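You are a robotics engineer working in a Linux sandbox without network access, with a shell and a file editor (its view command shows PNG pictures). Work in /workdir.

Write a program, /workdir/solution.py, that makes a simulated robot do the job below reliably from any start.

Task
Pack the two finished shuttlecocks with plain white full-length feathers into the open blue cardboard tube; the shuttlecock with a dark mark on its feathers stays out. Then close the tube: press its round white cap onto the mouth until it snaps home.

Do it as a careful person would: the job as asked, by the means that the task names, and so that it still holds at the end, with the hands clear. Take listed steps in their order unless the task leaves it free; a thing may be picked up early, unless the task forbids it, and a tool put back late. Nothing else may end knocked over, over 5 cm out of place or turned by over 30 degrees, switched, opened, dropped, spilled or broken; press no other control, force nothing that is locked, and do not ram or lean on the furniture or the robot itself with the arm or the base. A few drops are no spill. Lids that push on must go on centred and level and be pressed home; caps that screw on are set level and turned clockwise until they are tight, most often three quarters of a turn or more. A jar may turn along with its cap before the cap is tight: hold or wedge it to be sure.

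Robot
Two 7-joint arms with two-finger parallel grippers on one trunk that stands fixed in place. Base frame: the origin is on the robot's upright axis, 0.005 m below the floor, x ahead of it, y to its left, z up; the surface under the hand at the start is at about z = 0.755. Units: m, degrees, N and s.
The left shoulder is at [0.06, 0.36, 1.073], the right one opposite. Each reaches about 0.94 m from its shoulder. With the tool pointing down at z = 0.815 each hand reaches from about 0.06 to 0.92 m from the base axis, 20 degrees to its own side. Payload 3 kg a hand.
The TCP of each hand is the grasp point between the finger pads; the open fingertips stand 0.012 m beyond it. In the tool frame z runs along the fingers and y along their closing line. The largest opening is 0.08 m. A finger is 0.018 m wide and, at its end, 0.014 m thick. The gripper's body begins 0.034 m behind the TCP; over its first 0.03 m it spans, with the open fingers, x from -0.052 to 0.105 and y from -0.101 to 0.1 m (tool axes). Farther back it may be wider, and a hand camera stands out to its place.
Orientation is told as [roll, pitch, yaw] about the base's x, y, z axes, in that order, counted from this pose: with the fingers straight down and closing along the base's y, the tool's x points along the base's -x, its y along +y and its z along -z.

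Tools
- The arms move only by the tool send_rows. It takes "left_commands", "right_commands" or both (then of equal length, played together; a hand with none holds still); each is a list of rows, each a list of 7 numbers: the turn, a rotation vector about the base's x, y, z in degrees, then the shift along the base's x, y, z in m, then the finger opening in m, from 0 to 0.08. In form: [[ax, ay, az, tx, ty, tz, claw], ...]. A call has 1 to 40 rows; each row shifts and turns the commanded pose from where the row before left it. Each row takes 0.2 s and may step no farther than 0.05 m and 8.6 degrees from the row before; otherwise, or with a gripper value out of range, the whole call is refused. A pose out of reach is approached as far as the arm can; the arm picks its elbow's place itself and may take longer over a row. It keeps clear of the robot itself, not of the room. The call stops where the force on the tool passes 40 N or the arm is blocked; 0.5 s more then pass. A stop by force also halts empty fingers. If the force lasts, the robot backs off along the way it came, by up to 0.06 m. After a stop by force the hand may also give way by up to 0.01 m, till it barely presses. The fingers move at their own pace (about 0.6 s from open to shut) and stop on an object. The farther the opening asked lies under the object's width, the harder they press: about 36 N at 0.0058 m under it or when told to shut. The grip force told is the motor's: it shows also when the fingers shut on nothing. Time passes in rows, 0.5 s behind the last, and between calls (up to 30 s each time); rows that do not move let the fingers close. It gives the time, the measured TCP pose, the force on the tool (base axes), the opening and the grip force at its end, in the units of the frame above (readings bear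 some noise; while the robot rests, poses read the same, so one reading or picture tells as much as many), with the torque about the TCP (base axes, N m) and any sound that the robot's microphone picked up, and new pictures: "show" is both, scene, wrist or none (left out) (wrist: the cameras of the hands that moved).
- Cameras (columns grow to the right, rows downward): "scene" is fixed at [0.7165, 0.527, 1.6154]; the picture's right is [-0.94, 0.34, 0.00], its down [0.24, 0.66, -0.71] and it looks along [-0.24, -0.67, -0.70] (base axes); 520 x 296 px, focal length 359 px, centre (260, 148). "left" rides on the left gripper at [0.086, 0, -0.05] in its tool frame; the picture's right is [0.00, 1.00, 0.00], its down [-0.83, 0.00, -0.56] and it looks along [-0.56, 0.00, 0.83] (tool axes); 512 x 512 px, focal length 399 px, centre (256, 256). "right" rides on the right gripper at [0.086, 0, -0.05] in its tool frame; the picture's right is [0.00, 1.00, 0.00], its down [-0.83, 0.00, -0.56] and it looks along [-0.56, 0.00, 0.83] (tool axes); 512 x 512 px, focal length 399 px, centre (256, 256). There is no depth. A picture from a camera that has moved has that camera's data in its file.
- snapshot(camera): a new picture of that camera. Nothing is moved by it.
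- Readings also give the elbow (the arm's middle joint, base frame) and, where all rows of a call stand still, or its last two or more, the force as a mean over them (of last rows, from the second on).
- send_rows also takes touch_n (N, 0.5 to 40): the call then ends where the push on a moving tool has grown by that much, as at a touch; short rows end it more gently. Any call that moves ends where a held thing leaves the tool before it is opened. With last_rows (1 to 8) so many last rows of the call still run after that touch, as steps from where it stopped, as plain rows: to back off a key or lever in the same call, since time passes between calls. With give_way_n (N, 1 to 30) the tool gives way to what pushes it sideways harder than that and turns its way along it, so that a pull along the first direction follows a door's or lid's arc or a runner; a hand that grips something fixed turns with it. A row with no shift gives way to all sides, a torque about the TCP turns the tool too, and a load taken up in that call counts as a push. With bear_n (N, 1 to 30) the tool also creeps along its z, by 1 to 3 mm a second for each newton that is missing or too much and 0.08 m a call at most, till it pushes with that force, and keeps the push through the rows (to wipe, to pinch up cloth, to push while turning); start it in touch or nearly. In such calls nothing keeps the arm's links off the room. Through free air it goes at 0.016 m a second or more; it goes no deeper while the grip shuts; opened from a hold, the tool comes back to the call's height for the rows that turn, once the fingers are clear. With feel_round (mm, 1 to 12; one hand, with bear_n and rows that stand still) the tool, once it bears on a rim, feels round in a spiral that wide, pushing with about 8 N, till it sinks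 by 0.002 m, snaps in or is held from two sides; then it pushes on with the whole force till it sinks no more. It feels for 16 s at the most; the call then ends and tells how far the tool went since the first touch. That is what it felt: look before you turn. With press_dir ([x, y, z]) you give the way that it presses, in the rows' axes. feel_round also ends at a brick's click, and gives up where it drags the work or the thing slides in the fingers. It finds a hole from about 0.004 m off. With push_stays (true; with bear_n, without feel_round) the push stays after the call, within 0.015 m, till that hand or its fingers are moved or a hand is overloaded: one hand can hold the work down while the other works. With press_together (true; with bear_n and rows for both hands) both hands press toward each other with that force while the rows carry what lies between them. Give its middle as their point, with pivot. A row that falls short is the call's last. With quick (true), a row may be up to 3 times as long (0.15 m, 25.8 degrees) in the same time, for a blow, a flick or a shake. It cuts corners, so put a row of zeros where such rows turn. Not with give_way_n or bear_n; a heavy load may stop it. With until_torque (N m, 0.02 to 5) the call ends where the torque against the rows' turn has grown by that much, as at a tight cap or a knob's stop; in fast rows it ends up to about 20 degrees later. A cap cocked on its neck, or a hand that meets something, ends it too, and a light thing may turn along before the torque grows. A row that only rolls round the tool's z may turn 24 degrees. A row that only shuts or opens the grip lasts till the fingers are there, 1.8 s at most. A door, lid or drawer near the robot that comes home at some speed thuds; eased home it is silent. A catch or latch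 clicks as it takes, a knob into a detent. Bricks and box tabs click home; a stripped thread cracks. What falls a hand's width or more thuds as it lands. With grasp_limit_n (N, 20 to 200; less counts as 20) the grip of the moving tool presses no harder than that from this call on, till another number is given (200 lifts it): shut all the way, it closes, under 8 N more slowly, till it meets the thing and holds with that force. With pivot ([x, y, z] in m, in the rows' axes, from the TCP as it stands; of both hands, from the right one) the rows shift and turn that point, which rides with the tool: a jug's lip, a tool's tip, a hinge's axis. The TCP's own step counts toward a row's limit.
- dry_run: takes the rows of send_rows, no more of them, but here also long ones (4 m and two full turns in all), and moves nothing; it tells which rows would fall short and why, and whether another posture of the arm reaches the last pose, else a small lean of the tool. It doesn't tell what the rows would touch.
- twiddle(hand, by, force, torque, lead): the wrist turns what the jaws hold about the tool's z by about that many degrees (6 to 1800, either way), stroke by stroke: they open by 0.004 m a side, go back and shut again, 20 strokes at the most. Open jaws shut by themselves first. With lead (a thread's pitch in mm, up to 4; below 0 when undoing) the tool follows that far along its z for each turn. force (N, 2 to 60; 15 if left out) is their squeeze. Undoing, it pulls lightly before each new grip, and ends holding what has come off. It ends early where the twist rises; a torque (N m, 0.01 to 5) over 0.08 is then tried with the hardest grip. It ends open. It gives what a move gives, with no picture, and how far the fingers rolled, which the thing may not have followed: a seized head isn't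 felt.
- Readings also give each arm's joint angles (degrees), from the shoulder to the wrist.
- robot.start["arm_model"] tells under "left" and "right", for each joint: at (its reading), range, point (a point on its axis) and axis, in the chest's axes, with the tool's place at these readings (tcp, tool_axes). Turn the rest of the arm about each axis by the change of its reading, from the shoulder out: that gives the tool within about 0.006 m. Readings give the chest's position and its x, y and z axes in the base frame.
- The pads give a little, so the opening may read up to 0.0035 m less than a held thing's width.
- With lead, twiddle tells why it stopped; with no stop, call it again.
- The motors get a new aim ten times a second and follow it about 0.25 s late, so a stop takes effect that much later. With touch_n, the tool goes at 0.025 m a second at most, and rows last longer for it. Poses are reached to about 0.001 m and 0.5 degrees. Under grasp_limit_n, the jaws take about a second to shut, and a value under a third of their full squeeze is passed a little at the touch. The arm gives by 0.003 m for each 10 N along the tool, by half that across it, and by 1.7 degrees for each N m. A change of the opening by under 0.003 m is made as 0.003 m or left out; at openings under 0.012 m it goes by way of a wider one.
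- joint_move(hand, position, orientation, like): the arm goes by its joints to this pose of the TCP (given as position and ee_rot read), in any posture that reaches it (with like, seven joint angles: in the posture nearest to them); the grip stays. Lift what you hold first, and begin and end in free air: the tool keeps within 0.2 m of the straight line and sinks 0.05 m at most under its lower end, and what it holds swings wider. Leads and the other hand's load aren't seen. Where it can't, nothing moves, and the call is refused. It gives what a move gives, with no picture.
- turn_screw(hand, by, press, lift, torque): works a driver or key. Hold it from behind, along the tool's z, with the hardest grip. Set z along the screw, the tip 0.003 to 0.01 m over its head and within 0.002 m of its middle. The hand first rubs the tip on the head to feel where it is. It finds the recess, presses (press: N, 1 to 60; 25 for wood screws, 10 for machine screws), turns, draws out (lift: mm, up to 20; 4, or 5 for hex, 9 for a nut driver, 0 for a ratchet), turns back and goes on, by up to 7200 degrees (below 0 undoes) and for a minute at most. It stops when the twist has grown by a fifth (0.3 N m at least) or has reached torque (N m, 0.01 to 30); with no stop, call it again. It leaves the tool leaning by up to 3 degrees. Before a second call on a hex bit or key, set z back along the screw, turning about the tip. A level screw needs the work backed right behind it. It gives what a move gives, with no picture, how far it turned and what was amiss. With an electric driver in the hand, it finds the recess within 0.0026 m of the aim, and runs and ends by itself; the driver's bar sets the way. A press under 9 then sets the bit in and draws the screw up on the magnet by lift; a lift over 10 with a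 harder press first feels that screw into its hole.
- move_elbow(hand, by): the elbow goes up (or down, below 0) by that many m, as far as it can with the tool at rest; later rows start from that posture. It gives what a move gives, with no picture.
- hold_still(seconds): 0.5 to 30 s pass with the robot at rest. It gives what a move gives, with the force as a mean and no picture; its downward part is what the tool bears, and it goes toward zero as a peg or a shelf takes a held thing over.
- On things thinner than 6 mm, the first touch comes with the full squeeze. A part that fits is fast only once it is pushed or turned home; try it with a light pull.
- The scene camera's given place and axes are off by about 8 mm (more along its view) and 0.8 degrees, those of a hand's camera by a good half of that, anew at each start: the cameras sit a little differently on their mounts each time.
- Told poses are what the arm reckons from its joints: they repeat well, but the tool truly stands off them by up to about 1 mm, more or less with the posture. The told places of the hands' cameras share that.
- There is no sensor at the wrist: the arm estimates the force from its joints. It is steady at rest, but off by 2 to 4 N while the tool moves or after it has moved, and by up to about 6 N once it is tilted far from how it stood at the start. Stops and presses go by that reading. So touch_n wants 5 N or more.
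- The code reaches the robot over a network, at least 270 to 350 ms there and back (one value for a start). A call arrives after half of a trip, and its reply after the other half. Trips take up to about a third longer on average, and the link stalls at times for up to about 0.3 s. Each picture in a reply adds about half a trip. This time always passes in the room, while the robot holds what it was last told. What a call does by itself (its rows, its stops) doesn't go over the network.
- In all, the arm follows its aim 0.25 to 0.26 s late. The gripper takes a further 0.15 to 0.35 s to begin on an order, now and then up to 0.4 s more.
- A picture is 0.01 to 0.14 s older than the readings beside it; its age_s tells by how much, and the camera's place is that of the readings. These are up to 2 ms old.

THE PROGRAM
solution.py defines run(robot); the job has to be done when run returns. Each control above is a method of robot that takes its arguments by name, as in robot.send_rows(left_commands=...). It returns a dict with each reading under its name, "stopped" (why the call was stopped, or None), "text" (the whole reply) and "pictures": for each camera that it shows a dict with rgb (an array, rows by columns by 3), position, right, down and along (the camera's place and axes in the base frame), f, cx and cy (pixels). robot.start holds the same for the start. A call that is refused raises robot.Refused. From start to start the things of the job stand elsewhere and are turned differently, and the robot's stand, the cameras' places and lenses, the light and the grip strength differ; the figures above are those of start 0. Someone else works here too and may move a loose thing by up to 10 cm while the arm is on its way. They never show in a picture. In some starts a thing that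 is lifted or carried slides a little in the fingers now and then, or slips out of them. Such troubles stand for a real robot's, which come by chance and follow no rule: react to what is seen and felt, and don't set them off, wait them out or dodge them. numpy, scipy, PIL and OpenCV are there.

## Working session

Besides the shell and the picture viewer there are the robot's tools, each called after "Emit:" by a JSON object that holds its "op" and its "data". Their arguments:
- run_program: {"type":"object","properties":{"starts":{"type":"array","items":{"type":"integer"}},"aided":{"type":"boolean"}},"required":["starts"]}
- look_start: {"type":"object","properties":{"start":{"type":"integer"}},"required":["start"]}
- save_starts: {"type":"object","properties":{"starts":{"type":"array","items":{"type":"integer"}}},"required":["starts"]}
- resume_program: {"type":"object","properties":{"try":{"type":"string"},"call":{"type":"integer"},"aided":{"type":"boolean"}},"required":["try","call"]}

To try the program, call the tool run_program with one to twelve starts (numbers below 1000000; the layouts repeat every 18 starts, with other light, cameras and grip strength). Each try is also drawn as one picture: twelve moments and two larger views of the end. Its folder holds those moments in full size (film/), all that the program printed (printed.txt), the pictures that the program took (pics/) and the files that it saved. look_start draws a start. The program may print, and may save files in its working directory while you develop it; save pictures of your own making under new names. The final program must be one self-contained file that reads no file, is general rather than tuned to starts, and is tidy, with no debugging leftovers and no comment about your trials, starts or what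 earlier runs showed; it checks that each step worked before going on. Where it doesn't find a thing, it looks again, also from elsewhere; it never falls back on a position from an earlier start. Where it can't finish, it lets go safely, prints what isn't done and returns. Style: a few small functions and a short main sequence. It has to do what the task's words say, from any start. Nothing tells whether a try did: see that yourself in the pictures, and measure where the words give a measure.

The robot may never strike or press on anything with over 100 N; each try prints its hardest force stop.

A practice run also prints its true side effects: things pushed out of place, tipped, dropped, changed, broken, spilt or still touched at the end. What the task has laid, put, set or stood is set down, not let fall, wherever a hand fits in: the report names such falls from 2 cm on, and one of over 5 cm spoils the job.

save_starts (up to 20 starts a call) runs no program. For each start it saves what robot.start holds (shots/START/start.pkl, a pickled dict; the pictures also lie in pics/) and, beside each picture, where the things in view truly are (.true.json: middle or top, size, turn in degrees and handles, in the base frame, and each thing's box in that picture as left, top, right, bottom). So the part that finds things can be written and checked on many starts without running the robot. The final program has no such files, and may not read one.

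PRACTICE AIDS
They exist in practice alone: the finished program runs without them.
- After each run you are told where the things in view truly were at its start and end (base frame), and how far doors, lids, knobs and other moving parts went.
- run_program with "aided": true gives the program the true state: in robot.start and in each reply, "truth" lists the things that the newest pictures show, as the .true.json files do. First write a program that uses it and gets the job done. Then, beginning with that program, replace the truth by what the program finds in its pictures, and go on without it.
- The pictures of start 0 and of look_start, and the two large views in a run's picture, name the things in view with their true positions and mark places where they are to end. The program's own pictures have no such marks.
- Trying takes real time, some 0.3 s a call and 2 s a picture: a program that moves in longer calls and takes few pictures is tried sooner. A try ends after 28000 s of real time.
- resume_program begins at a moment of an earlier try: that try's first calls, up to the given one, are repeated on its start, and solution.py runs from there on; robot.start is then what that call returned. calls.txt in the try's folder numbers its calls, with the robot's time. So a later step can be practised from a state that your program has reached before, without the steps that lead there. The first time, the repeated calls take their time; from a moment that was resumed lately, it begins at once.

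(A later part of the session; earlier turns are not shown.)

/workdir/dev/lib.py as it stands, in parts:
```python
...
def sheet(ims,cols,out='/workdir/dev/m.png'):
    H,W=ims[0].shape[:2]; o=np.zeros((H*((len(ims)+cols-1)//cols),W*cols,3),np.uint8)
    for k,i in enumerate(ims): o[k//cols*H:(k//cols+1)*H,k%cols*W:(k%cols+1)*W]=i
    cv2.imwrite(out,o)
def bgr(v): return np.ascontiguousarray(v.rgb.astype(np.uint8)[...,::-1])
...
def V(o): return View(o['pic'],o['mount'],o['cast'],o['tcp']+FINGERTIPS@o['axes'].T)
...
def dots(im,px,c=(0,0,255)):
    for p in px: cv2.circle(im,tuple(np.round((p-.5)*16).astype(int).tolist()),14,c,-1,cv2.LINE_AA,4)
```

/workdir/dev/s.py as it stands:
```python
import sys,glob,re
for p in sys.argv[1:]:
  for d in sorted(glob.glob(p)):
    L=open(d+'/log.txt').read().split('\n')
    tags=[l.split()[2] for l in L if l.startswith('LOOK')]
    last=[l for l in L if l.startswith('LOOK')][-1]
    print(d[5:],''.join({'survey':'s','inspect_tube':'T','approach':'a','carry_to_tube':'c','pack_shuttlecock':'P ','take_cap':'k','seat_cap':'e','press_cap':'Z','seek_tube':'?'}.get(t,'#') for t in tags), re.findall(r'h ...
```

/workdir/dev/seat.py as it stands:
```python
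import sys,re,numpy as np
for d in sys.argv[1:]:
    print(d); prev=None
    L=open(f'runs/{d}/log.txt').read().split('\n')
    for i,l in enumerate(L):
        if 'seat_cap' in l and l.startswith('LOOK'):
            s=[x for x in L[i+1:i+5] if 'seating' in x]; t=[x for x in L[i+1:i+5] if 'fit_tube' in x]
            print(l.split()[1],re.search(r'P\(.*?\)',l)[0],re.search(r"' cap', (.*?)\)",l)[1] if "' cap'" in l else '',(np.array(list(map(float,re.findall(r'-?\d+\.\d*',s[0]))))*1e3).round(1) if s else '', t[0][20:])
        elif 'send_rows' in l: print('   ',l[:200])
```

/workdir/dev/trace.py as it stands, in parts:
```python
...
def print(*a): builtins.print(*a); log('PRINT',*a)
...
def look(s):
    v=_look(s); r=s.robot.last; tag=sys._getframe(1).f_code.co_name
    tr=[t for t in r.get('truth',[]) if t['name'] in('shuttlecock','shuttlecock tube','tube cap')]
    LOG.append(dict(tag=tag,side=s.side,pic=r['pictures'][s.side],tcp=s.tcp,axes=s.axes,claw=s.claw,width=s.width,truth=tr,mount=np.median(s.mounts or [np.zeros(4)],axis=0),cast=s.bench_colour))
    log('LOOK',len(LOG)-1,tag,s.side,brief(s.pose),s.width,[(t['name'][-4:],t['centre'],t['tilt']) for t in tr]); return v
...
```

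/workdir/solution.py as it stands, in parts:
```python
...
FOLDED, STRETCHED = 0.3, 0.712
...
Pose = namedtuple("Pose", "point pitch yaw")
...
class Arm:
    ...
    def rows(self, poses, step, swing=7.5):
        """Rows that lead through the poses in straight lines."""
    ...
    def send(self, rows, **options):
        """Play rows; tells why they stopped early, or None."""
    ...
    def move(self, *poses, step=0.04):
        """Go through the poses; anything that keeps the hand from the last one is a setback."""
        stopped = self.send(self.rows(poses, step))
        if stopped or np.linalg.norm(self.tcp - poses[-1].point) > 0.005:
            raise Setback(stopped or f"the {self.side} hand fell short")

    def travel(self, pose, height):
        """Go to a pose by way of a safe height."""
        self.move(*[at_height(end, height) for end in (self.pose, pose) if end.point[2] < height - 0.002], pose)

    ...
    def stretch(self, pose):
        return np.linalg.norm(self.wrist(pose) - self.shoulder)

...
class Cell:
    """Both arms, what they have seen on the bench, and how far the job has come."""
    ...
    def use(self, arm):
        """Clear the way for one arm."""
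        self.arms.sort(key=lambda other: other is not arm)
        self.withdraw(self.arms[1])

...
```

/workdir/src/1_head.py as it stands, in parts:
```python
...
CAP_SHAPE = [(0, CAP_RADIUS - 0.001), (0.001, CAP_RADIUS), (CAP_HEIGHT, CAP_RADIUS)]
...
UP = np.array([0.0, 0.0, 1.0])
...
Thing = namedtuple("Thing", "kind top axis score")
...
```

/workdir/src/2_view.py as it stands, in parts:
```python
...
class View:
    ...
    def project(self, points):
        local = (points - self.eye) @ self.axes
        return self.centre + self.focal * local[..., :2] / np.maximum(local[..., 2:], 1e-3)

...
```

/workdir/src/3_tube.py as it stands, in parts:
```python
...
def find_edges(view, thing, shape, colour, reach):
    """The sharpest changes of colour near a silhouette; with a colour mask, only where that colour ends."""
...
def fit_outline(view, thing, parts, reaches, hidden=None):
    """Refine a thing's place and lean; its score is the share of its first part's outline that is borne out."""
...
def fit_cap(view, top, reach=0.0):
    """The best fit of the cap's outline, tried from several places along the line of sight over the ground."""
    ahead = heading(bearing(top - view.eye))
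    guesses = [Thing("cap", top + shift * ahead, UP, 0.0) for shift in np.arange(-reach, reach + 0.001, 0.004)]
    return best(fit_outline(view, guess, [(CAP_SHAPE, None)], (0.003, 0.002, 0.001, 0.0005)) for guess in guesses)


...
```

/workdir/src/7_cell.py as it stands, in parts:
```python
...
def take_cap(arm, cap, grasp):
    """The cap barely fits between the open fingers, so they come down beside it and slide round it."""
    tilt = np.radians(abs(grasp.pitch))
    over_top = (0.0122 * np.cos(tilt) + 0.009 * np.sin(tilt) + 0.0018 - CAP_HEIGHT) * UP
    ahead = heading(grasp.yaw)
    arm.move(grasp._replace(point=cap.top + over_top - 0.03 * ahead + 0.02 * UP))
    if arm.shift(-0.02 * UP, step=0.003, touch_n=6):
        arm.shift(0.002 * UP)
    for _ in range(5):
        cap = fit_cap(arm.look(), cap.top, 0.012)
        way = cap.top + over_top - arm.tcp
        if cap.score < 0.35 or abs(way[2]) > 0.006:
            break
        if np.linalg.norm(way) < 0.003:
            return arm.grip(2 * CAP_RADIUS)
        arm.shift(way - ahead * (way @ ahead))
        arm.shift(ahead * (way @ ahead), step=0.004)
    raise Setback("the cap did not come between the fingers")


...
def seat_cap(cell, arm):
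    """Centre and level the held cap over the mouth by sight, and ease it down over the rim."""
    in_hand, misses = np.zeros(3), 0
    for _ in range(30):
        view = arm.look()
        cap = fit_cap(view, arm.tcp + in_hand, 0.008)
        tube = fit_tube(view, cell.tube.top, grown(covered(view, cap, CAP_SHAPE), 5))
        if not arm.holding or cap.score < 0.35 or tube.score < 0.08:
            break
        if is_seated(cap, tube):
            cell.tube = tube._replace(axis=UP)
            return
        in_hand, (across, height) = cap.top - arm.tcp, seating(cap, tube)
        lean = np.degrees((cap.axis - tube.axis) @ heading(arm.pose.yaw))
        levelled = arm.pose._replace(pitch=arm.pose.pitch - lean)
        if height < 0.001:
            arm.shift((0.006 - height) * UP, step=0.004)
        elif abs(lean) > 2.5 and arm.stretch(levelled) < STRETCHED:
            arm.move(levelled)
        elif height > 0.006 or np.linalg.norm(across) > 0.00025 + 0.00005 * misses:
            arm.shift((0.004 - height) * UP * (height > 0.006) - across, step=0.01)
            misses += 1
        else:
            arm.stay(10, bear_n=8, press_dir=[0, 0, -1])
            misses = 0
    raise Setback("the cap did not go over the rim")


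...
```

View /workdir/dev/m.png

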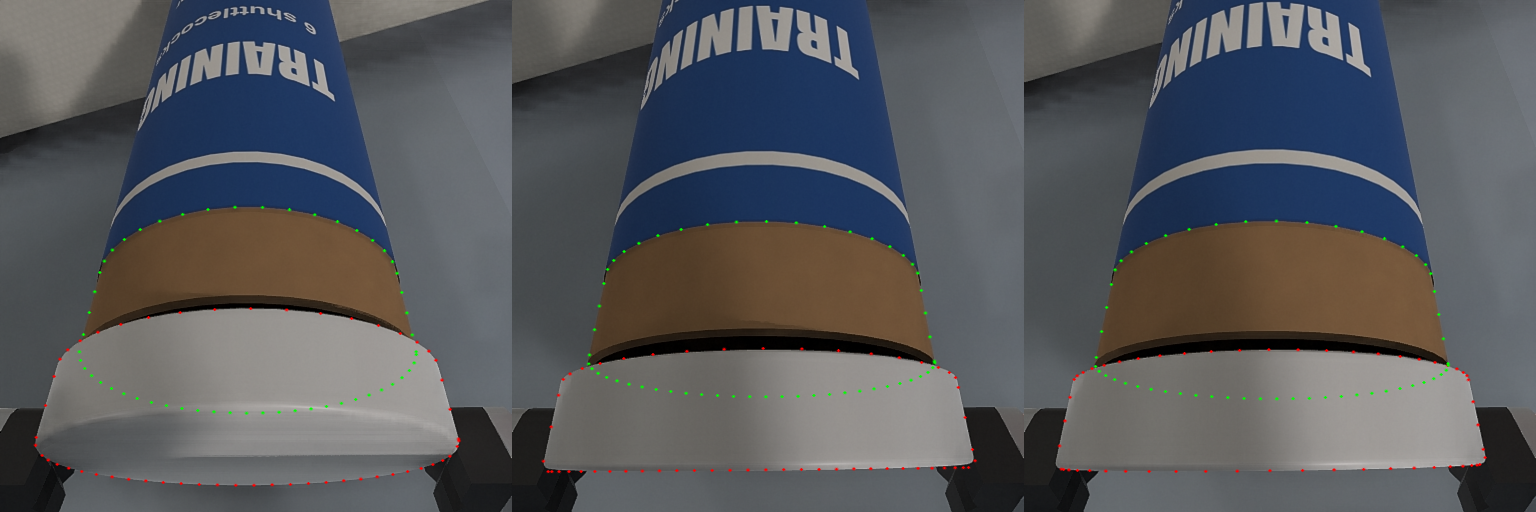

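```bash
cd /workdir && cat > dev/h.py <<'E'
from lib import *
L=pickle.load(open('runs/019_start207/views.pkl','rb')); ims=[]; ih=np.zeros(3)
for k in (29,33,38,41,42,43,44):
    v=V(L[k]); top=L[k]['tcp']+ih
    c=fit_cap(v,top,.008); print(k,(c.top-L[k]['tcp'])*1e3,c.axis,c.score)
    for i in range(2):
        c=fit_outline(v,c,[(CAP_SHAPE, None)], (0.003, 0.002, 0.001, 0.0005)); print('    ',(c.top-L[k]['tcp'])*1e3,c.axis,c.score)
v=V(L[42]); c=Thing('cap',L[42]['tcp']+[0,0,-.0025],UP,0)
for r in (0.003, 0.002, 0.001, 0.0005):
    p,n,e,ok=find_edges(v,c,CAP_SHAPE,None,r); im=bgr(v); dots(im,v.project(p)); dots(im,e[ok],(0,255,0)); ims.append(cv2.resize(im[300:],None,fx=1.6,fy=1.6))
    c=fit_outline(v,c,[(CAP_SHAPE, None)],(r,)); print((c.top-L[42]['tcp'])*1e3,c.axis,c.score)
sheet(ims,2)
E
python3 dev/h.py
```

```text
29 [ 0.94 -0.23 -2.71] [0.02 0.01 1.  ] 0.99375
     [ 0.94 -0.23 -2.71] [0.02 0.01 1.  ] 1.0
     [ 0.94 -0.23 -2.71] [0.02 0.01 1.  ] 0.99375
33 [ 0.73 -0.59 -2.46] [0.02 0.01 1.  ] 1.0
     [ 0.73 -0.59 -2.47] [0.02 0.01 1.  ] 1.0
     [ 0.73 -0.59 -2.47] [0.02 0.01 1.  ] 0.99375
38 [ 0.53 -0.42 -2.58] [0.02 0.01 1.  ] 0.975
     [ 0.53 -0.42 -2.58] [0.02 0.01 1.  ] 0.95
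     [ 0.52 -0.42 -2.58] [0.02 0.01 1.  ] 0.975
41 [ 0.76 -0.04 -2.5 ] [0.02 0.01 1.  ] 0.9875
     [ 0.76 -0.04 -2.5 ] [0.02 0.01 1.  ] 0.98125
     [ 0.76 -0.04 -2.5 ] [0.02 0.01 1.  ] 0.98125
42 [ 0.87 -0.12 -2.27] [0.02 0.01 1.  ] 0.99375
     [ 0.87 -0.13 -2.26] [0.02 0.01 1.  ] 0.9875
     [ 0.87 -0.13 -2.26] [0.02 0.01 1.  ] 0.9875
43 [ 0.87 -0.45 -2.49] [0.02 0.01 1.  ] 0.9875
     [ 0.87 -0.45 -2.49] [0.02 0.01 1.  ] 0.9875
     [ 0.87 -0.45 -2.49] [0.02 0.01 1.  ] 0.9875
44 [ 0.99 -0.22 -2.5 ] [0.02 0.01 1.  ] 0.98125
     [ 1.   -0.22 -2.51] [0.02 0.01 1.  ] 0.98125
     [ 0.99 -0.22 -2.5 ] [0.02 0.01 1.  ] 0.98125
[ 0.78 -0.05 -1.44] [-0.    0.01  1.  ] 0.94375
[ 0.59 -0.02 -1.4 ] [-0.    0.01  1.  ] 0.89375
[ 0.5   0.01 -1.37] [-0.    0.01  1.  ] 0.63125
[ 0.52  0.   -1.38] [-0.    0.01  1.  ] 0.6
```

View /workdir/dev/m.png

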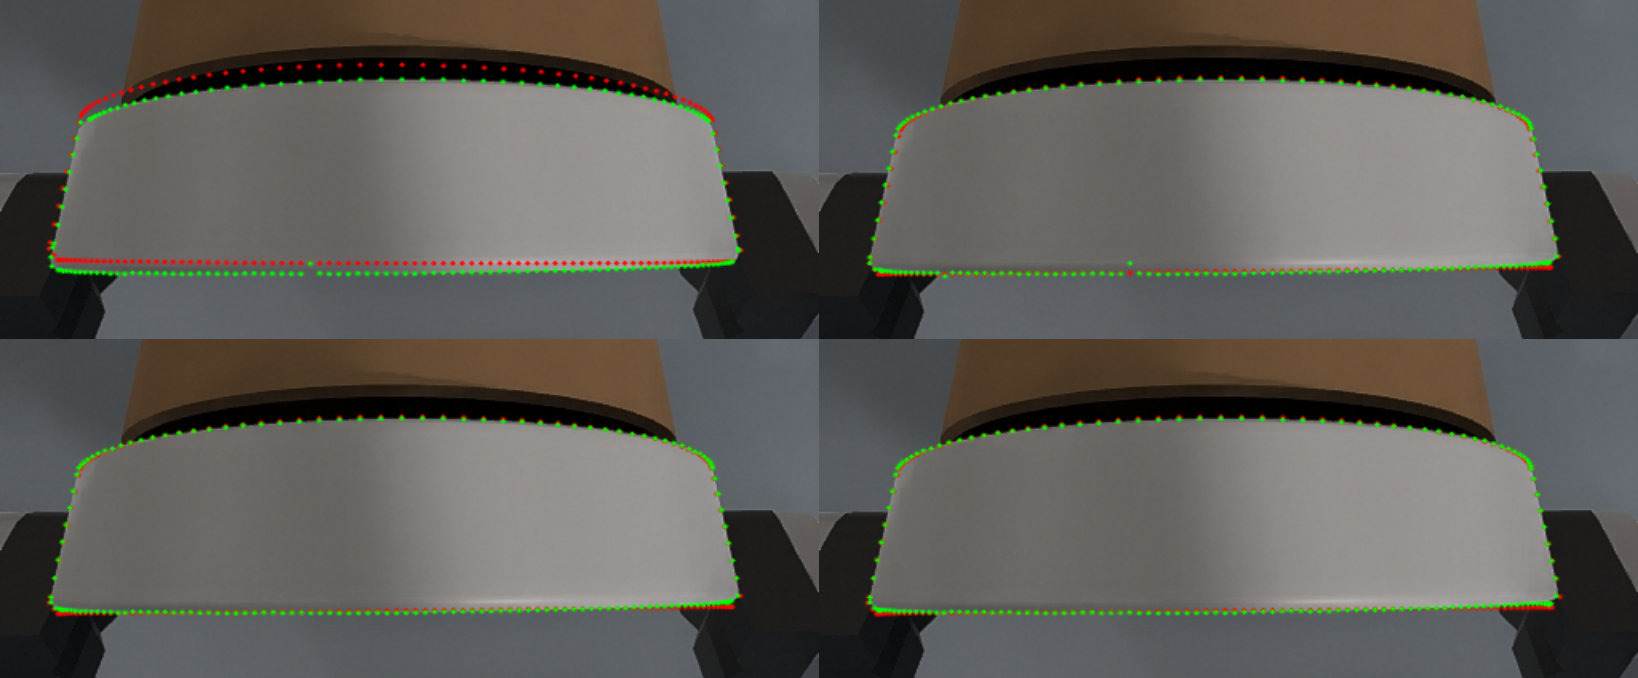

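```bash
cd /workdir && python3 - <<'E'
p='src/3_tube.py'; s=open(p).read()
s=s.replace('''    guesses = [Thing("cap", top + shift * ahead, UP, 0.0) for shift in np.arange(-reach, reach + 0.001, 0.004)]
''','''    guesses = [Thing("cap", top + shift * ahead + rise * UP, UP, 0.0)
               for shift in np.arange(-reach, reach + 0.001, 0.004) for rise in (-0.0015, 0.0015)]
''')
open(p,'w').write(s)
p='src/7_cell.py'; s=open(p).read()
s=s.replace("if cap.score < 0.35 or abs(way[2]) > 0.006:","if cap.score < 0.22 or abs(way[2]) > 0.006:")
s=s.replace('''    for _ in range(30):
        view = arm.look()''','''    for _ in range(50):
        view = arm.look()''')
s=s.replace('''        if height < 0.001:
            arm.shift((0.006 - height) * UP, step=0.004)
        elif abs(lean) > 2.5 and arm.stretch(levelled) < STRETCHED:
            arm.move(levelled)
        elif height > 0.006 or np.linalg.norm(across) > 0.00025 + 0.00005 * misses:
            arm.shift((0.004 - height) * UP * (height > 0.006) - across, step=0.01)
            misses += 1
''','''        if height < 0.0015:
            arm.shift((0.006 - height) * UP, step=0.004)
        elif abs(lean) > 2.5 and arm.stretch(levelled) < STRETCHED:
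            arm.move(levelled)
        elif height > 0.007 or np.linalg.norm(across) > 0.0015:
            arm.shift((0.004 - height) * UP - across, step=0.01)
        elif np.linalg.norm(across) > 0.00028 + 0.00003 * misses:
            arm.shift(-across / 2)  # tiny steps overshoot
            misses += 1
''')
open(p,'w').write(s)
E
cat > dev/inject.py <<'E'

# ---- injected slips (not part of the program)
_seed=int(abs(float(np.sum(np.array([0]))))); _st={'n':0}
def hook(robot,n,k):
    if n!='send_rows': return None
    if 'rng' not in _st:
        _st['rng']=np.random.default_rng(int(np.asarray(robot.start['pictures']['scene']['rgb']).sum())); _st['frac']=_st['rng'].uniform(*FRAC); _st['done']=0
    key=[x for x in k if x.endswith('_commands')][0]; rows=k[key]; claw=rows[0][6]
    if _st['done'] or abs(claw-(WHAT-0.02))>1e-4 or sum(r[5] for r in rows)<0.1: return None
    _st['done']=1; m=max(1,int(_st['frac']*len(rows)))
    robot.send_rows(**{key:rows[:m]+[[0,0,0,0,0,0,.08]]*6})
    r=dict(robot.send_rows(**{key:[[0,0,0,0,0,0,claw]]*4})); r['stopped']='injected slip'; print('INJECT slip at',r[key.split('_')[0]+'_position'])
    return r
E
(cat src/*.py dev/trace.py dev/inject.py; echo "WHAT=0.065; FRAC=(0.05,0.8)") > solution.py
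```

```text
(no output)
```

Emit:
{"op": "run_program", "data": {"starts": [218,220,222,217,228,229,230,231], "aided": true}}

```text
start 218: the program ran to its end; ended at 209 s after 116 calls; force stops 0; side effects: none; picture: runs/021_start218/film.png
truly, at the start (base frame, m): shuttlecock middle [0.43, 0.256, 0.783], turned 131.0 degrees; shuttlecock tube middle [0.578, 0.183, 0.856], turned -19.0 degrees; shuttlecock middle [0.448, 0.06, 0.783], turned 173.0 degrees
truly, at the end (base frame, m): shuttlecock tube middle [0.579, 0.183, 0.856], turned -19.0 degrees; tube cap middle [0.579, 0.183, 0.967], turned -73.0 degrees
INJECT slip at [0.4483, 0.0592, 0.9985]
Setback: injected slip
Done: the plain shuttlecocks are in the tube and the cap has snapped home.

start 220: the program ran to its end; ended at 681 s after 304 calls; force stops 0; side effects: none; picture: runs/021_start220/film.png
truly, at the start (base frame, m): shuttlecock middle [0.598, 0.12, 0.789], turned 12.0 degrees; shuttlecock tube middle [0.644, -0.099, 0.861], turned 175.0 degrees; shuttlecock middle [0.517, 0.024, 0.789], turned -101.0 degrees
truly, at the end (base frame, m): shuttlecock tube middle [0.644, -0.099, 0.861], turned 175.0 degrees; shuttlecock middle [0.591, 0.039, 0.768], turned 71.0 degrees
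INJECT slip at [0.5167, 0.0254, 1.0762]
Setback: injected slip
Setback: neither hand can take the next thing to the tube
Setback: neither hand can take the next thing to the tube
Setback: neither hand can take the next thing to the tube
Setback: neither hand can take the next thing to the tube
Setback: neither hand can take the next thing to the tube
Setback: neither hand can take the next thing to the tube
Setback: neither hand can take the next thing to the tube
Setback: neither hand can take the next thing to the tube
Setback: neither hand can take the next thing to the tube
Not done: 1 of 2 shuttlecocks are packed and the tube is not closed.

start 222: the program ran to its end; ended at 698 s after 345 calls; force stops 0; side effects: none; picture: runs/021_start222/film.png
truly, at the start (base frame, m): shuttlecock middle [0.699, 0.107, 0.798], turned -1.0 degrees; shuttlecock tube middle [0.796, -0.057, 0.871], turned -74.0 degrees; shuttlecock middle [0.512, -0.083, 0.798], turned 140.0 degrees
truly, at the end (base frame, m): shuttlecock middle [0.699, 0.107, 0.798], turned -1.0 degrees; shuttlecock tube middle [0.796, -0.057, 0.871], turned -74.0 degrees; shuttlecock middle [0.464, -0.032, 0.777], turned 127.0 degrees
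INJECT slip at [0.5133, -0.0829, 1.0513]
Setback: injected slip
Setback: the tube cannot be reached with this grasp
Setback: the tube cannot be reached with this grasp
Setback: the tube cannot be reached with this grasp
Setback: the tube cannot be reached with this grasp
Setback: the tube cannot be reached with this grasp
Setback: the tube cannot be reached with this grasp
Setback: the tube cannot be reached with this grasp
Setback: the tube cannot be reached with this grasp
Setback: the tube cannot be reached with this grasp
Not done: 0 of 2 shuttlecocks are packed and the tube is not closed.

start 217: the program ran to its end; ended at 208 s after 103 calls; force stops 0; side effects: none; picture: runs/021_start217/film.png
truly, at the start (base frame, m): shuttlecock middle [0.463, 0.105, 0.787], turned 24.0 degrees; shuttlecock tube middle [0.857, -0.013, 0.859], turned -84.0 degrees; shuttlecock middle [0.772, -0.146, 0.787], turned 131.0 degrees
truly, at the end (base frame, m): shuttlecock tube middle [0.857, -0.013, 0.859], turned -84.0 degrees
INJECT slip at [0.4626, 0.1061, 1.0744]
Setback: injected slip
Done: the plain shuttlecocks are in the tube and the cap has snapped home.

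start 228: the program ran to its end; ended at 853 s after 358 calls; force stops 0; side effects: none; picture: runs/021_start228/film.png
truly, at the start (base frame, m): shuttlecock middle [0.648, 0.025, 0.789], turned 66.0 degrees; shuttlecock tube middle [0.71, -0.107, 0.862], turned -30.0 degrees; shuttlecock middle [0.573, -0.08, 0.789], turned 63.0 degrees; feather middle [0.56, -0.316, 0.749], turned -61.0 degrees; feather middle [0.559, -0.425, 0.755], turned 115.0 degrees; feather middle [0.557, -0.434, 0.756], turned 114.0 degrees; feather middle [0.534, -0.414, 0.749], turned 171.0 degrees; feather middle [0.563, -0.433, 0.752], turned 169.0 degrees; feather middle [0.533, -0.456, 0.759], turned 147.0 degrees; feather middle [0.543, -0.475, 0.764], turned 150.0 degrees; feather middle [0.559, -0.466, 0.761], turned -161.0 degrees; feather middle [0.53, -0.429, 0.749], turned 160.0 degrees; feather middle [0.561, -0.448, 0.754], turned 135.0 degrees; feather middle [0.552, -0.454, 0.758], turned 172.0 degrees
truly, at the end (base frame, m): shuttlecock tube middle [0.71, -0.107, 0.862], turned -30.0 degrees; shuttlecock middle [0.524, -0.07, 0.768], turned 74.0 degrees
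INJECT slip at [0.5732, -0.0804, 1.0763]
Setback: injected slip
Setback: a thing is no longer where it was seen
Setback: a thing is no longer where it was seen
Setback: a thing is no longer where it was seen
Setback: a thing is no longer where it was seen
Setback: a thing is no longer where it was seen
Setback: a thing is no longer where it was seen
Setback: a thing is no longer where it was seen
Setback: a thing is no longer where it was seen
Setback: a thing is no longer where it was seen
Not done: 1 of 2 shuttlecocks are packed and the tube is not closed.

start 229: the program ran to its end; ended at 231 s after 120 calls; force stops 0; side effects: none; picture: runs/021_start229/film.png
truly, at the start (base frame, m): shuttlecock middle [0.489, 0.102, 0.787], turned -60.0 degrees; shuttlecock tube middle [0.606, 0.185, 0.86], turned 69.0 degrees; shuttlecock middle [0.477, 0.217, 0.787], turned 160.0 degrees
truly, at the end (base frame, m): shuttlecock tube middle [0.606, 0.185, 0.86], turned 69.0 degrees; tube cap middle [0.606, 0.185, 0.971], turned -80.0 degrees
INJECT slip at [0.4782, 0.216, 0.8596]
Setback: injected slip
Done: the plain shuttlecocks are in the tube and the cap has snapped home.

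start 230: the program ran to its end; ended at 197 s after 105 calls; force stops 0; side effects: none; picture: runs/021_start230/film.png
truly, at the start (base frame, m): shuttlecock middle [0.676, 0.133, 0.799], turned 141.0 degrees; shuttlecock tube middle [0.685, -0.02, 0.872], turned -164.0 degrees; shuttlecock middle [0.5, 0.101, 0.799], turned -84.0 degrees
truly, at the end (base frame, m): shuttlecock tube middle [0.685, -0.02, 0.872], turned -164.0 degrees
INJECT slip at [0.5004, 0.1016, 1.0511]
Setback: injected slip
Done: the plain shuttlecocks are in the tube and the cap has snapped home.

start 231: the program ran to its end; ended at 289 s after 173 calls; force stops 0; side effects: none; picture: runs/021_start231/film.png
truly, at the start (base frame, m): shuttlecock middle [0.476, 0.322, 0.785], turned 48.0 degrees; shuttlecock tube middle [0.724, 0.039, 0.857], turned -17.0 degrees; shuttlecock middle [0.428, -0.041, 0.785], turned -55.0 degrees
truly, at the end (base frame, m): shuttlecock tube middle [0.724, 0.039, 0.857], turned -17.0 degrees
INJECT slip at [0.4288, -0.0414, 0.9646]
Setback: injected slip
Done: the plain shuttlecocks are in the tube and the cap has snapped home.
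```

```bash
cd /workdir && python3 dev/s.py 'runs/021_*' | cut -c1-130; for s in 218 217 229 230 231 220 222 228; do echo == $s; grep -A200 INJECT runs/021_start$s/log.txt | grep -E "^   (survey|plan|approach|carry_to)|PRINT S|carry_to_tube (l|r)" | cut -c1-250 | head -$([ $s = 220 -o $s = 222 -o $s = 228 ] && echo 10 || echo 6) | tail -n +2; done
```

```text
021_start217 ssTaassTaacP ssTaacP ssTaakkceeeeZ ['snap'] 2[(cock,[0.856,-0.015,0.791],3),(tube,[0.857,-0.013,0.859],0),(cock,[0.85
021_start218 ssTaassTaacP ssTaacP ssTaakkceeeeeeeeeeeZ ['thud', 'snap'] 6[(cock,[0.573,0.181,0.787],9),(tube,[0.579,0.183,0.856],0
021_start220 ssTaassTssTssssssssaacP ssTssssssssssTssssssssssTssssssssssTssssssssssTssssssssssTssssssssssTssssssssssTssssssss [] [
021_start222 ssTaassTaac?c?c?c?ssTaac?c?c?c?ssTaac?c?c?c?ssTaac?c?c?c?ssTaac?c?c?c?ssTaac?c?c?c?ssTaac?c?c?c?ssTaac?c?c?c?ssTaac?c
021_start228 ssTaassTaassTssssssssaacP ssTssssssssaassTssssssssaassTssssssssaassTssssssssaassTssssssssaassTssssssssaassTssssssssaa
021_start229 ssTaassTaacP ssTaacP ssTaakkceeeeeeeeeeeeZ ['snap'] [(cock,[0.605,0.184,0.817],3),(tube,[0.606,0.185,0.86],0),(cock,[
021_start230 ssTaassTaacP ssTaacP ssTaakkceeeeeZ ['snap'] [(cock,[0.684,-0.02,0.828],1),(tube,[0.685,-0.02,0.872],0),(cock,[0.684,
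021_start231 ssTaassTaacP ssTaacP ssTaakkceeeeeeeeeeeeeeeeeeeeeeeeeeeeeeeeeeeeeeeZ ['snap'] 9[(cock,[0.723,0.039,0.814],2),(tube,[
== 218
   survey -> [<standing [430.7, 254.2, 825.1] ax[0.0, 0.0] 0.94>, <standing [448.3, 58.9, 825.1] ax[0.0, 0.0] 0.93>, <cap [515.9, -46.1, 754.1] ax[0.0, 0.0] 0.93>]
   plan -> [right, P([430.7, 254.2, 820.1],0,29), 0]
   approach -> [right, <standing [429.4, 256.6, 825.1] ax[0.0, 0.0] 1.09>, P([429.4, 256.6, 820.1],0,29), 0]
LOOK 10 carry_to_tube right P([576.8, 183.3, 1070.1],-0,27) 0.0666 [('cock', [0.577, 0.182, 1.033], 0), ('tube', [0.578, 0.183, 0.856], 0), ('cock', [0.448, 0.06, 0.783], 0), (' cap', [0.516, -0.045, 0.748], 0)]
   carry_to_tube -> P([576.7, 183.5, 1070.1],0,26)
== 217
   survey -> [<cap [661.6, -150.1, 757.7] ax[0.0, 0.0] 0.95>, <standing [461.3, 97.4, 828.7] ax[0.0, 0.0] 0.94>, <standing [775.0, -147.8, 828.7] ax[0.0, 0.0] 0.75>, <cap [822.4, -192.3, 757.7] ax[0.0, 0.0] 0.58>]
   plan -> [right, P([461.3, 97.4, 823.7],-35,39), -35]
   approach -> [right, <standing [465.2, 103.5, 828.7] ax[0.0, 0.0] 1.04>, P([465.2, 103.5, 823.7],-35,39), -35]
LOOK 10 carry_to_tube right P([856.7, -13.3, 1073.4],-35,24) 0.0673 [('cock', [0.855, -0.014, 1.037], 1), ('tube', [0.857, -0.013, 0.859], 0), ('cock', [0.772, -0.146, 0.787], 0), (' cap', [0.66, -0.149, 0.751], 0)]
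   carry_to_tube -> P([856.3, -11.9, 1073.7],-35,24)
== 229
   survey -> [<cap [676.7, -52.6, 758.5] ax[0.0, 0.0] 0.95>, <standing [479.1, 216.5, 829.5] ax[0.0, 0.0] 0.93>, <standing [491.6, 98.8, 829.5] ax[0.0, 0.0] 0.91>]
   plan -> [left, P([479.1, 216.5, 824.5],0,-19), 0]
   approach -> [left, <standing [476.8, 216.1, 829.5] ax[0.0, 0.0] 1.02>, P([476.8, 216.1, 824.5],0,-19), 0]
LOOK 10 carry_to_tube left P([606.7, 185.0, 1075.4],0,-8) 0.065 [('cock', [0.489, 0.102, 0.787], 0), ('tube', [0.606, 0.185, 0.86], 0), ('cock', [0.604, 0.186, 1.039], 1), (' cap', [0.675, -0.049, 0.752], 0)]
   carry_to_tube -> P([606.3, 185.2, 1074.5],0,-8)
== 230
   survey -> [<cap [569.1, -87.1, 770.8] ax[0.0, 0.0] 0.96>, <standing [499.5, 98.8, 841.8] ax[0.0, 0.0] 0.95>, <standing [679.5, 132.2, 841.8] ax[0.0, 0.0] 0.88>]
   plan -> [left, P([499.5, 98.8, 836.8],0,-11), 0]
   approach -> [left, <standing [498.1, 99.4, 841.8] ax[0.0, 0.0] 1.07>, P([498.1, 99.4, 836.8],0,-11), 0]
LOOK 10 carry_to_tube left P([685.4, -19.5, 1085.6],0,-11) 0.0659 [('cock', [0.676, 0.133, 0.799], 0), ('tube', [0.685, -0.02, 0.872], 0), ('cock', [0.685, -0.019, 1.049], 1), (' cap', [0.568, -0.086, 0.764], 0)]
   carry_to_tube -> P([684.8, -20.1, 1086.8],0,-11)
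== 231
   survey -> [<standing [426.0, -41.0, 826.6] ax[0.0, 0.0] 0.95>, <cap [659.8, -67.2, 755.6] ax[0.0, 0.0] 0.94>, <standing [474.4, 322.2, 826.6] ax[0.0, 0.0] 0.83>]
   plan -> [left, P([426.0, -41.0, 821.6],0,-28), 0]
   approach -> [left, <standing [428.1, -42.7, 826.6] ax[0.0, 0.0] 1.06>, P([428.1, -42.7, 821.6],0,-28), 0]
LOOK 10 carry_to_tube left P([723.6, 39.2, 1071.9],0,-16) 0.0652 [('cock', [0.476, 0.322, 0.785], 0), ('tube', [0.724, 0.039, 0.857], 0), ('cock', [0.722, 0.039, 1.036], 0), (' cap', [0.661, -0.069, 0.749], 0)]
   carry_to_tube -> P([723.8, 39.0, 1071.6],0,-16)
== 220
   survey -> [<lying [630.7, 40.6, 777.4] ax[0.96, 0.0] 1.15>, <cap [511.7, -115.4, 760.1] ax[0.0, 0.0] 0.96>, <standing [593.5, 121.1, 831.1] ax[0.0, 0.0] 0.85>]
PRINT Setback: neither hand can take the next thing to the tube
   survey -> [<lying [630.5, 41.1, 777.6] ax[0.96, 0.0] 1.16>, <cap [511.8, -116.7, 760.3] ax[0.0, 0.0] 0.97>, <standing [594.7, 121.0, 831.3] ax[0.0, 0.0] 0.88>]
   plan -> [left, P([594.7, 121.0, 826.3],0,-34), 0]
   approach -> [left, <standing [597.8, 120.2, 831.3] ax[0.0, 0.0] 0.94>, P([597.8, 120.2, 826.3],0,-34), 0]
LOOK 21 carry_to_tube left P([642.8, -97.9, 1076.1],0,-18) 0.0654 [('cock', [0.642, -0.098, 1.038], 1), ('tube', [0.644, -0.099, 0.861], 0), ('cock', [0.591, 0.039, 0.768], 74), (' cap', [0.514, -0.117, 0.753], 0)]
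   carry_to_tube -> P([642.9, -98.8, 1076.3],0,-18)
   survey -> [<lying [630.6, 41.0, 776.9] ax[0.96, 0.0] 1.14>, <cap [511.2, -116.7, 759.6] ax[0.0, 0.0] 0.97>]
PRINT Setback: neither hand can take the next thing to the tube
== 222
   survey -> [<lying [437.2, 3.1, 786.4] ax[-0.64, 0.72] 1.12>, <cap [672.5, -111.1, 769.1] ax[0.0, 0.0] 0.96>, <standing [700.0, 108.0, 840.1] ax[0.0, 0.0] 0.81>]
   plan -> [right, P([440.4, -0.5, 785.1],10,132), -65]
   approach -> [right, <lying [437.3, 2.7, 786.4] ax[-0.62, 0.74] 0.94>, P([440.6, -0.9, 785.1],10,132), -65]
LOOK 10 carry_to_tube right P([797.7, -57.6, 1085.1],-65,22) 0.0655 [('cock', [0.699, 0.107, 0.798], 0), ('tube', [0.796, -0.057, 0.871], 0), ('cock', [0.795, -0.057, 1.046], 3), (' cap', [0.671, -0.113, 0.763], 0)]
LOOK 12 carry_to_tube right P([797.0, -55.7, 1086.1],-65,23) 0.0655 [('cock', [0.699, 0.107, 0.798], 0), ('tube', [0.796, -0.057, 0.871], 0), ('cock', [0.794, -0.055, 1.047], 2), (' cap', [0.671, -0.113, 0.763], 0)]
LOOK 14 carry_to_tube right P([797.2, -56.6, 1085.0],-65,23) 0.0655 [('cock', [0.699, 0.107, 0.798], 0), ('tube', [0.796, -0.057, 0.871], 0), ('cock', [0.795, -0.056, 1.046], 3), (' cap', [0.671, -0.113, 0.763], 0)]
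LOOK 16 carry_to_tube right P([797.1, -56.6, 1085.6],-65,22) 0.0655 [('cock', [0.699, 0.107, 0.798], 0), ('tube', [0.796, -0.057, 0.871], 0), ('cock', [0.794, -0.055, 1.047], 3), (' cap', [0.671, -0.113, 0.763], 0)]
PRINT Setback: the tube cannot be reached with this grasp
   survey -> [<lying [439.3, 2.1, 786.7] ax[-0.62, 0.74] 1.16>, <cap [672.6, -111.1, 769.4] ax[0.0, 0.0] 0.96>, <standing [700.1, 108.2, 840.4] ax[0.0, 0.0] 0.80>]
== 228
   survey -> [<lying [481.6, -61.0, 777.9] ax[-0.94, 0.2] 1.11>, <cap [570.8, -178.3, 760.6] ax[0.0, 0.0] 0.95>, <standing [646.3, 24.5, 831.6] ax[0.0, 0.0] 0.83>]
   plan -> [right, P([486.3, -62.0, 776.6],-30,-12), 45]
PRINT Setback: a thing is no longer where it was seen
   survey -> [<lying [481.6, -60.9, 778.0] ax[-0.94, 0.2] 1.11>, <cap [572.0, -179.3, 760.7] ax[0.0, 0.0] 0.96>, <standing [647.1, 26.0, 831.7] ax[0.0, 0.0] 0.96>]
   plan -> [right, P([647.1, 26.0, 826.7],0,63), 0]
   approach -> [right, <standing [647.8, 25.1, 831.7] ax[0.0, 0.0] 1.05>, P([647.8, 25.1, 826.7],0,63), 0]
LOOK 23 carry_to_tube right P([708.7, -106.2, 1077.0],0,11) 0.0653 [('cock', [0.709, -0.106, 1.04], 1), ('tube', [0.71, -0.107, 0.862], 0), ('cock', [0.524, -0.07, 0.768], 74), (' cap', [0.573, -0.178, 0.754], 0)]
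   carry_to_tube -> P([709.1, -107.2, 1076.7],0,11)
   survey -> [<lying [481.7, -60.9, 777.6] ax[-0.94, 0.2] 1.10>, <cap [571.1, -178.2, 760.3] ax[0.0, 0.0] 0.97>]
```

```bash
cd /workdir && python3 dev/seat.py 021_start231 021_start229 021_start218 | cut -c1-150
```

```text
021_start231
27 P([723.0, 38.1, 1022.6],-5,21) [0.724, 0.039, 1.013], 1 [ 0.   0.2  0.  34. ]  [723.5, 38.5, 972.0] ax[-0.0, -0.0] 0.51>
28 P([722.7, 37.5, 992.4],-5,21) [0.724, 0.038, 0.983], 1 [-0.2 -0.3 -0.   3.5]  [723.5, 38.4, 972.3] ax[0.0, -0.0] 0.33>
29 P([722.7, 37.5, 992.3],-5,21) [0.724, 0.038, 0.982], 1 [-0.1 -0.4 -0.   3.4]  [723.5, 38.3, 972.3] ax[0.0, -0.0] 0.33>
30 P([723.1, 38.2, 992.2],-5,21) [0.724, 0.039, 0.982], 1 [0.1 0.5 0.  3.5]  [723.6, 38.4, 972.2] ax[0.0, -0.0] 0.34>
31 P([723.1, 38.3, 992.3],-5,21) [0.724, 0.039, 0.982], 1 [0.1 0.5 0.  3.5]  [723.5, 38.3, 972.3] ax[0.0, -0.0] 0.34>
32 P([722.6, 37.6, 992.5],-5,21) [0.724, 0.038, 0.982], 1 [-0.2 -0.3 -0.   3.5]  [723.7, 38.4, 972.5] ax[0.0, -0.0] 0.33>
33 P([722.7, 38.5, 988.9],-5,21) [0.724, 0.039, 0.979], 1 [-0.  -0.6  0.   0.1]  [723.4, 39.5, 972.2] ax[0.0, 0.0] 0.31>
34 P([723.1, 37.1, 990.5],-5,21) [0.724, 0.038, 0.98], 1 [ 0.  -0.5 -0.   1.5]  [723.5, 38.6, 972.3] ax[0.0, -0.0] 0.31>
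35 P([722.8, 37.5, 995.4],-5,21) [0.724, 0.038, 0.985], 1 [-0.1 -0.4 -0.   6.4]  [723.4, 38.4, 972.2] ax[0.0, -0.0] 0.34>
36 P([722.9, 37.5, 995.1],-5,21) [0.724, 0.038, 0.985], 1 [-0.1 -0.4 -0.   6.3]  [723.4, 38.5, 972.3] ax[0.0, -0.0] 0.36>
37 P([722.9, 37.5, 995.1],-5,21) [0.724, 0.038, 0.985], 1 [-0.1 -0.4 -0.   6.3]  [723.4, 38.4, 972.2] ax[0.0, -0.0] 0.36>
38 P([723.2, 38.5, 995.1],-5,21) [0.724, 0.039, 0.985], 1 [0.3 0.6 0.  6.2]  [723.5, 38.4, 972.5] ax[0.0, -0.0] 0.35>
39 P([723.2, 38.5, 995.2],-5,21) [0.724, 0.039, 0.985], 1 [0.3 0.6 0.  6.2]  [723.5, 38.4, 972.4] ax[0.0, -0.0] 0.35>
40 P([722.7, 37.6, 995.2],-5,21) [0.724, 0.038, 0.985], 1 [-0.2 -0.4 -0.   6.3]  [723.5, 38.2, 972.5] ax[0.0, -0.0] 0.35>
41 P([722.5, 38.2, 981.7],-5,21) [0.724, 0.039, 0.971], 4 [ 0.1  0.3 -0.  -7.2]  [723.4, 38.7, 971.8] ax[0.01, 0.0] 0.19>
42 P([722.5, 37.5, 991.6],-5,21) [0.723, 0.038, 0.981], 4 [-0.   0.   0.   2.1]  [723.7, 38.4, 972.4] ax[0.0, -0.0] 0.31>
43 P([722.4, 37.8, 991.4],-1,21) [0.723, 0.038, 0.981], 0 [-0.9 -0.6 -0.   1.4]  [723.3, 38.6, 972.5] ax[-0.0, -0.0] 0.28>
44 P([722.4, 37.7, 995.7],-1,21) [0.723, 0.038, 0.985], 1 [-1.  -0.4 -0.   5.9]  [723.2, 38.4, 972.8] ax[-0.0, -0.0] 0.31>
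45 P([722.8, 37.9, 995.8],-1,21) [0.723, 0.038, 0.985], 1 [-0.5 -0.4 -0.   6.2]  [723.2, 38.3, 972.8] ax[-0.0, -0.0] 0.30>
46 P([722.9, 37.7, 995.8],-1,21) [0.723, 0.038, 0.985], 1 [-0.5 -0.4 -0.   6.2]  [723.2, 38.4, 972.7] ax[-0.0, -0.0] 0.31>
47 P([723.2, 38.6, 995.7],-1,21) [0.724, 0.039, 0.985], 1 [0.  0.5 0.  5.8]  [723.1, 38.4, 972.8] ax[-0.0, -0.0] 0.30>
48 P([723.2, 38.8, 995.7],-1,21) [0.724, 0.039, 0.985], 1 [-0.1  0.6  0.   6. ]  [723.2, 38.4, 972.7] ax[-0.0, -0.0] 0.31>
49 P([723.7, 37.0, 995.7],-1,21) [0.724, 0.038, 0.985], 1 [ 0.5 -0.8 -0.   6.2]  [723.2, 38.2, 972.8] ax[-0.0, -0.0] 0.32>
50 P([723.2, 38.6, 995.7],-1,21) [0.724, 0.039, 0.985], 1 [-0.1  0.5  0.   6. ]  [723.2, 38.4, 972.7] ax[-0.0, -0.0] 0.32>
51 P([723.3, 38.5, 995.7],-1,21) [0.724, 0.039, 0.985], 1 [0.  0.5 0.  5.8]  [723.0, 38.4, 972.9] ax[-0.0, -0.0] 0.30>
52 P([724.0, 37.1, 995.7],-1,21) [0.724, 0.038, 0.985], 1 [ 0.5 -0.8 -0.   6. ]  [723.4, 38.4, 972.7] ax[-0.0, -0.0] 0.31>
53 P([722.7, 37.6, 996.0],-1,21) [0.723, 0.038, 0.985], 1 [-0.5 -0.6 -0.   6.1]  [723.3, 38.4, 972.6] ax[-0.0, -0.0] 0.30>
54 P([723.1, 38.5, 995.6],-1,21) [0.724, 0.039, 0.985], 1 [-0.1  0.3  0.   6. ]  [723.1, 38.6, 972.7] ax[-0.0, -0.0] 0.31>
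55 P([723.6, 38.7, 982.0],-1,21) [0.724, 0.039, 0.972], 1 [-0.1  0.4  0.  -7. ]  [723.5, 38.3, 972.2] ax[0.0, -0.0] 0.21>
56 P([723.3, 38.4, 995.5],-1,21) [0.724, 0.039, 0.985], 1 [0.2 0.5 0.  5.7]  [723.3, 38.4, 973.0] ax[-0.0, -0.0] 0.31>
57 P([723.3, 38.5, 995.4],-1,21) [0.724, 0.039, 0.985], 1 [-0.1  0.6  0.   6. ]  [723.4, 38.4, 972.6] ax[-0.0, -0.0] 0.31>
58 P([722.9, 37.8, 995.6],-1,21) [0.723, 0.038, 0.985], 1 [-0.3 -0.3 -0.   5.8]  [723.3, 38.4, 972.8] ax[-0.0, -0.0] 0.31>
59 P([723.0, 37.7, 995.5],-1,21) [0.723, 0.038, 0.985], 1 [-0.4 -0.4 -0.   6. ]  [723.3, 38.4, 972.7] ax[-0.0, -0.0] 0.31>
60 P([724.3, 38.2, 995.4],-1,21) [0.724, 0.039, 0.985], 1 [0.4 0.2 0.  5.6]  [723.4, 38.5, 972.8] ax[-0.0, -0.0] 0.33>
61 P([723.8, 38.5, 995.5],-1,21) [0.724, 0.039, 0.985], 1 [0.4 0.2 0.  5.7]  [723.4, 38.5, 972.8] ax[-0.0, -0.0] 0.31>
62 P([723.8, 38.5, 995.5],-1,21) [0.724, 0.039, 0.985], 1 [0.5 0.3 0.  5.6]  [723.4, 38.5, 973.0] ax[-0.0, -0.0] 0.31>
63 P([723.8, 38.5, 995.5],-1,21) [0.724, 0.038, 0.985], 1 [-0.  -0.7 -0.   5.7]  [723.4, 38.3, 972.7] ax[-0.0, -0.0] 0.30>
64 P([723.4, 37.7, 995.5],-1,21) [0.724, 0.038, 0.985], 1 [-0.1 -0.5 -0.   5.9]  [723.4, 38.3, 972.6] ax[-0.0, -0.0] 0.31>
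65 P([723.1, 38.4, 980.9],-1,21) [0.724, 0.039, 0.971], 1 [-0.4  0.1  0.  -8.2]  [723.9, 38.5, 972.1] ax[0.0, -0.0] 0.16>
    278.1 send_rows ['heard: snap', "stopped in row 24 (right hand): the force on the tool changed by as much as was asked; the commanded pose now lie
021_start229
27 P([605.5, 186.2, 1024.1],0,-8) [0.607, 0.185, 1.017], 0 [ 0.8 -0.   0.  36. ]  [605.9, 185.4, 973.9] ax[-0.01, 0.0] 0.46>
28 P([605.5, 185.3, 991.8],0,-8) [0.606, 0.185, 0.985], 0 [ 0.5 -0.1  0.   2.8]  [605.5, 185.6, 975.0] ax[-0.01, 0.0] 0.29>
29 P([605.4, 185.4, 992.0],0,-8) [0.606, 0.185, 0.985], 0 [ 0.6 -0.1  0.   2.9]  [605.5, 185.5, 975.0] ax[-0.01, 0.0] 0.28>
30 P([605.4, 185.4, 992.0],0,-8) [0.606, 0.185, 0.985], 0 [ 0.6 -0.1  0.   2.9]  [605.5, 185.6, 975.0] ax[-0.01, 0.0] 0.28>
31 P([604.4, 185.8, 992.2],0,-8) [0.605, 0.185, 0.985], 0 [-0.6  0.2 -0.   3.4]  [605.6, 185.4, 974.4] ax[-0.01, 0.0] 0.28>
32 P([604.4, 185.8, 992.1],0,-8) [0.605, 0.185, 0.985], 0 [-0.5  0.1 -0.   3.1]  [605.5, 185.4, 974.6] ax[-0.01, 0.0] 0.26>
33 P([605.3, 185.4, 992.1],0,-8) [0.606, 0.185, 0.985], 0 [ 0.6 -0.   0.   2.8]  [605.3, 185.4, 974.9] ax[-0.01, 0.0] 0.29>
34 P([605.3, 185.4, 992.0],0,-8) [0.606, 0.185, 0.985], 0 [ 0.5 -0.1  0.   3. ]  [605.3, 185.4, 974.7] ax[-0.01, 0.0] 0.28>
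35 P([604.2, 185.6, 992.2],0,-8) [0.605, 0.185, 0.985], 0 [-0.6  0.2 -0.   3.3]  [605.7, 185.4, 974.6] ax[-0.01, 0.0] 0.28>
36 P([604.3, 185.6, 992.1],0,-8) [0.605, 0.185, 0.985], 0 [-0.6  0.2 -0.   3.2]  [605.6, 185.4, 974.7] ax[-0.01, 0.0] 0.26>
37 P([605.1, 184.9, 992.0],0,-8) [0.606, 0.185, 0.985], 0 [ 0.1 -0.3  0.   3.1]  [605.4, 185.4, 974.9] ax[-0.01, 0.0] 0.29>
38 P([605.3, 184.8, 979.5],0,-8) [0.606, 0.185, 0.972], 0 [-0.1 -0.3  0.  -8.7]  [606.1, 185.2, 974.0] ax[0.0, 0.0] 0.16>
    221.2 send_rows ['heard: snap', "stopped in row 22 (left hand): the force on the tool changed by as much as was asked; the commanded pose now lies
021_start218
    82.9 send_rows ['heard: thud']
27 P([577.1, 184.4, 1020.1],0,-9) [0.579, 0.185, 1.013], 0 [ 0.8  1.6  0.  36.1]  [577.9, 182.3, 969.3] ax[-0.01, 0.0] 0.52>
28 P([576.4, 182.0, 988.2],0,-9) [0.579, 0.183, 0.98], 0 [ 0.6 -0.2  0.   2.5]  [577.7, 182.3, 970.8] ax[-0.01, 0.0] 0.31>
29 P([576.7, 182.5, 988.1],0,-9) [0.579, 0.183, 0.98], 0 [ 0.7 -0.2  0.   2.3]  [577.6, 182.3, 971.0] ax[-0.02, 0.0] 0.32>
30 P([576.7, 182.5, 988.1],0,-9) [0.579, 0.183, 0.98], 0 [ 0.7 -0.2  0.   2.3]  [577.6, 182.3, 971.0] ax[-0.02, 0.0] 0.32>
31 P([575.1, 183.1, 988.1],0,-9) [0.578, 0.183, 0.98], 0 [-0.9  0.2 -0.   2.8]  [577.5, 182.3, 970.6] ax[-0.01, 0.0] 0.28>
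32 P([575.1, 183.1, 988.0],0,-9) [0.577, 0.183, 0.98], 0 [-0.9  0.2 -0.   2.8]  [577.5, 182.3, 970.5] ax[-0.01, 0.0] 0.29>
33 P([576.7, 182.4, 987.9],0,-9) [0.579, 0.183, 0.98], 0 [ 0.7 -0.3  0.   2.3]  [577.3, 182.3, 971.0] ax[-0.02, 0.0] 0.31>
34 P([576.6, 182.5, 988.0],0,-9) [0.579, 0.183, 0.98], 0 [ 0.7 -0.2  0.   2.2]  [577.3, 182.3, 971.0] ax[-0.02, 0.0] 0.32>
35 P([575.6, 183.1, 988.1],0,-9) [0.578, 0.183, 0.98], 0 [-0.9  0.3 -0.   2.8]  [577.7, 182.4, 970.4] ax[-0.01, 0.0] 0.29>
36 P([576.1, 182.7, 988.1],0,-9) [0.578, 0.183, 0.98], 0 [ 0.2 -0.1  0.   2.5]  [577.5, 182.5, 970.8] ax[-0.02, 0.0] 0.32>
37 P([576.8, 182.9, 975.6],-0,-9) [0.579, 0.183, 0.968], 0 [-0.1  0.1 -0.  -8.9]  [578.3, 182.3, 970.0] ax[-0.0, 0.0] 0.18>
    199.9 send_rows ['heard: snap', "stopped in row 21 (left hand): the force on the tool changed by as much as was asked; the commanded pose now lies
```

```bash
cd /workdir && cat > dev/exp1.py <<'E'

def run(robot):
    cell=Cell(robot); a=cell.arms[0]; cell.use(a); rng=np.random.default_rng(0); f=open('log.txt','w')
    for pose in (Pose(np.array([.80,.02,1.06]),-25,-14),Pose(np.array([.58,.18,1.03]),0,-10),Pose(np.array([.72,-.04,1.03]),-5,-20)):
        a.travel(pose,1.1)
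        for mode,D,n in (('direct',(0,0,0),0),('z5',(0,0,5),2),('xyz3',(3,3,3),1),('xyz6',(6,6,6),2),('xyz12',(12,12,12),2),('y6z6',(0,6,6),2),('-xyz6slow',(-6,-6,6),8)):
            E=[]; D=np.array(D)/1e3
            for i in range(9):
                d=np.append(rng.uniform(-1,1,2)*.0005,0); p=a.tcp
                row=lambda v:[0,0,0,*map(float,v),.08]
                a.send([row(d+D)]+([row(0*d)]*2+[row(-D/n)]*n if n else []))
                E.append(np.r_[d[:2],(a.tcp-p)]*1e3)
            E=np.array(E); r=E[:,2:4]-E[:,:2]
            print(mode,'resid %.2f'%np.sqrt((r[1:]**2).sum(1).mean()),'sd %.2f'%np.sqrt(np.cumsum(r,0).var(0).sum()),end=' | ',file=f)
        print(file=f)
    f.close()
E
cat src/*.py dev/exp1.py > solution.py
```

```text
(no output)
```

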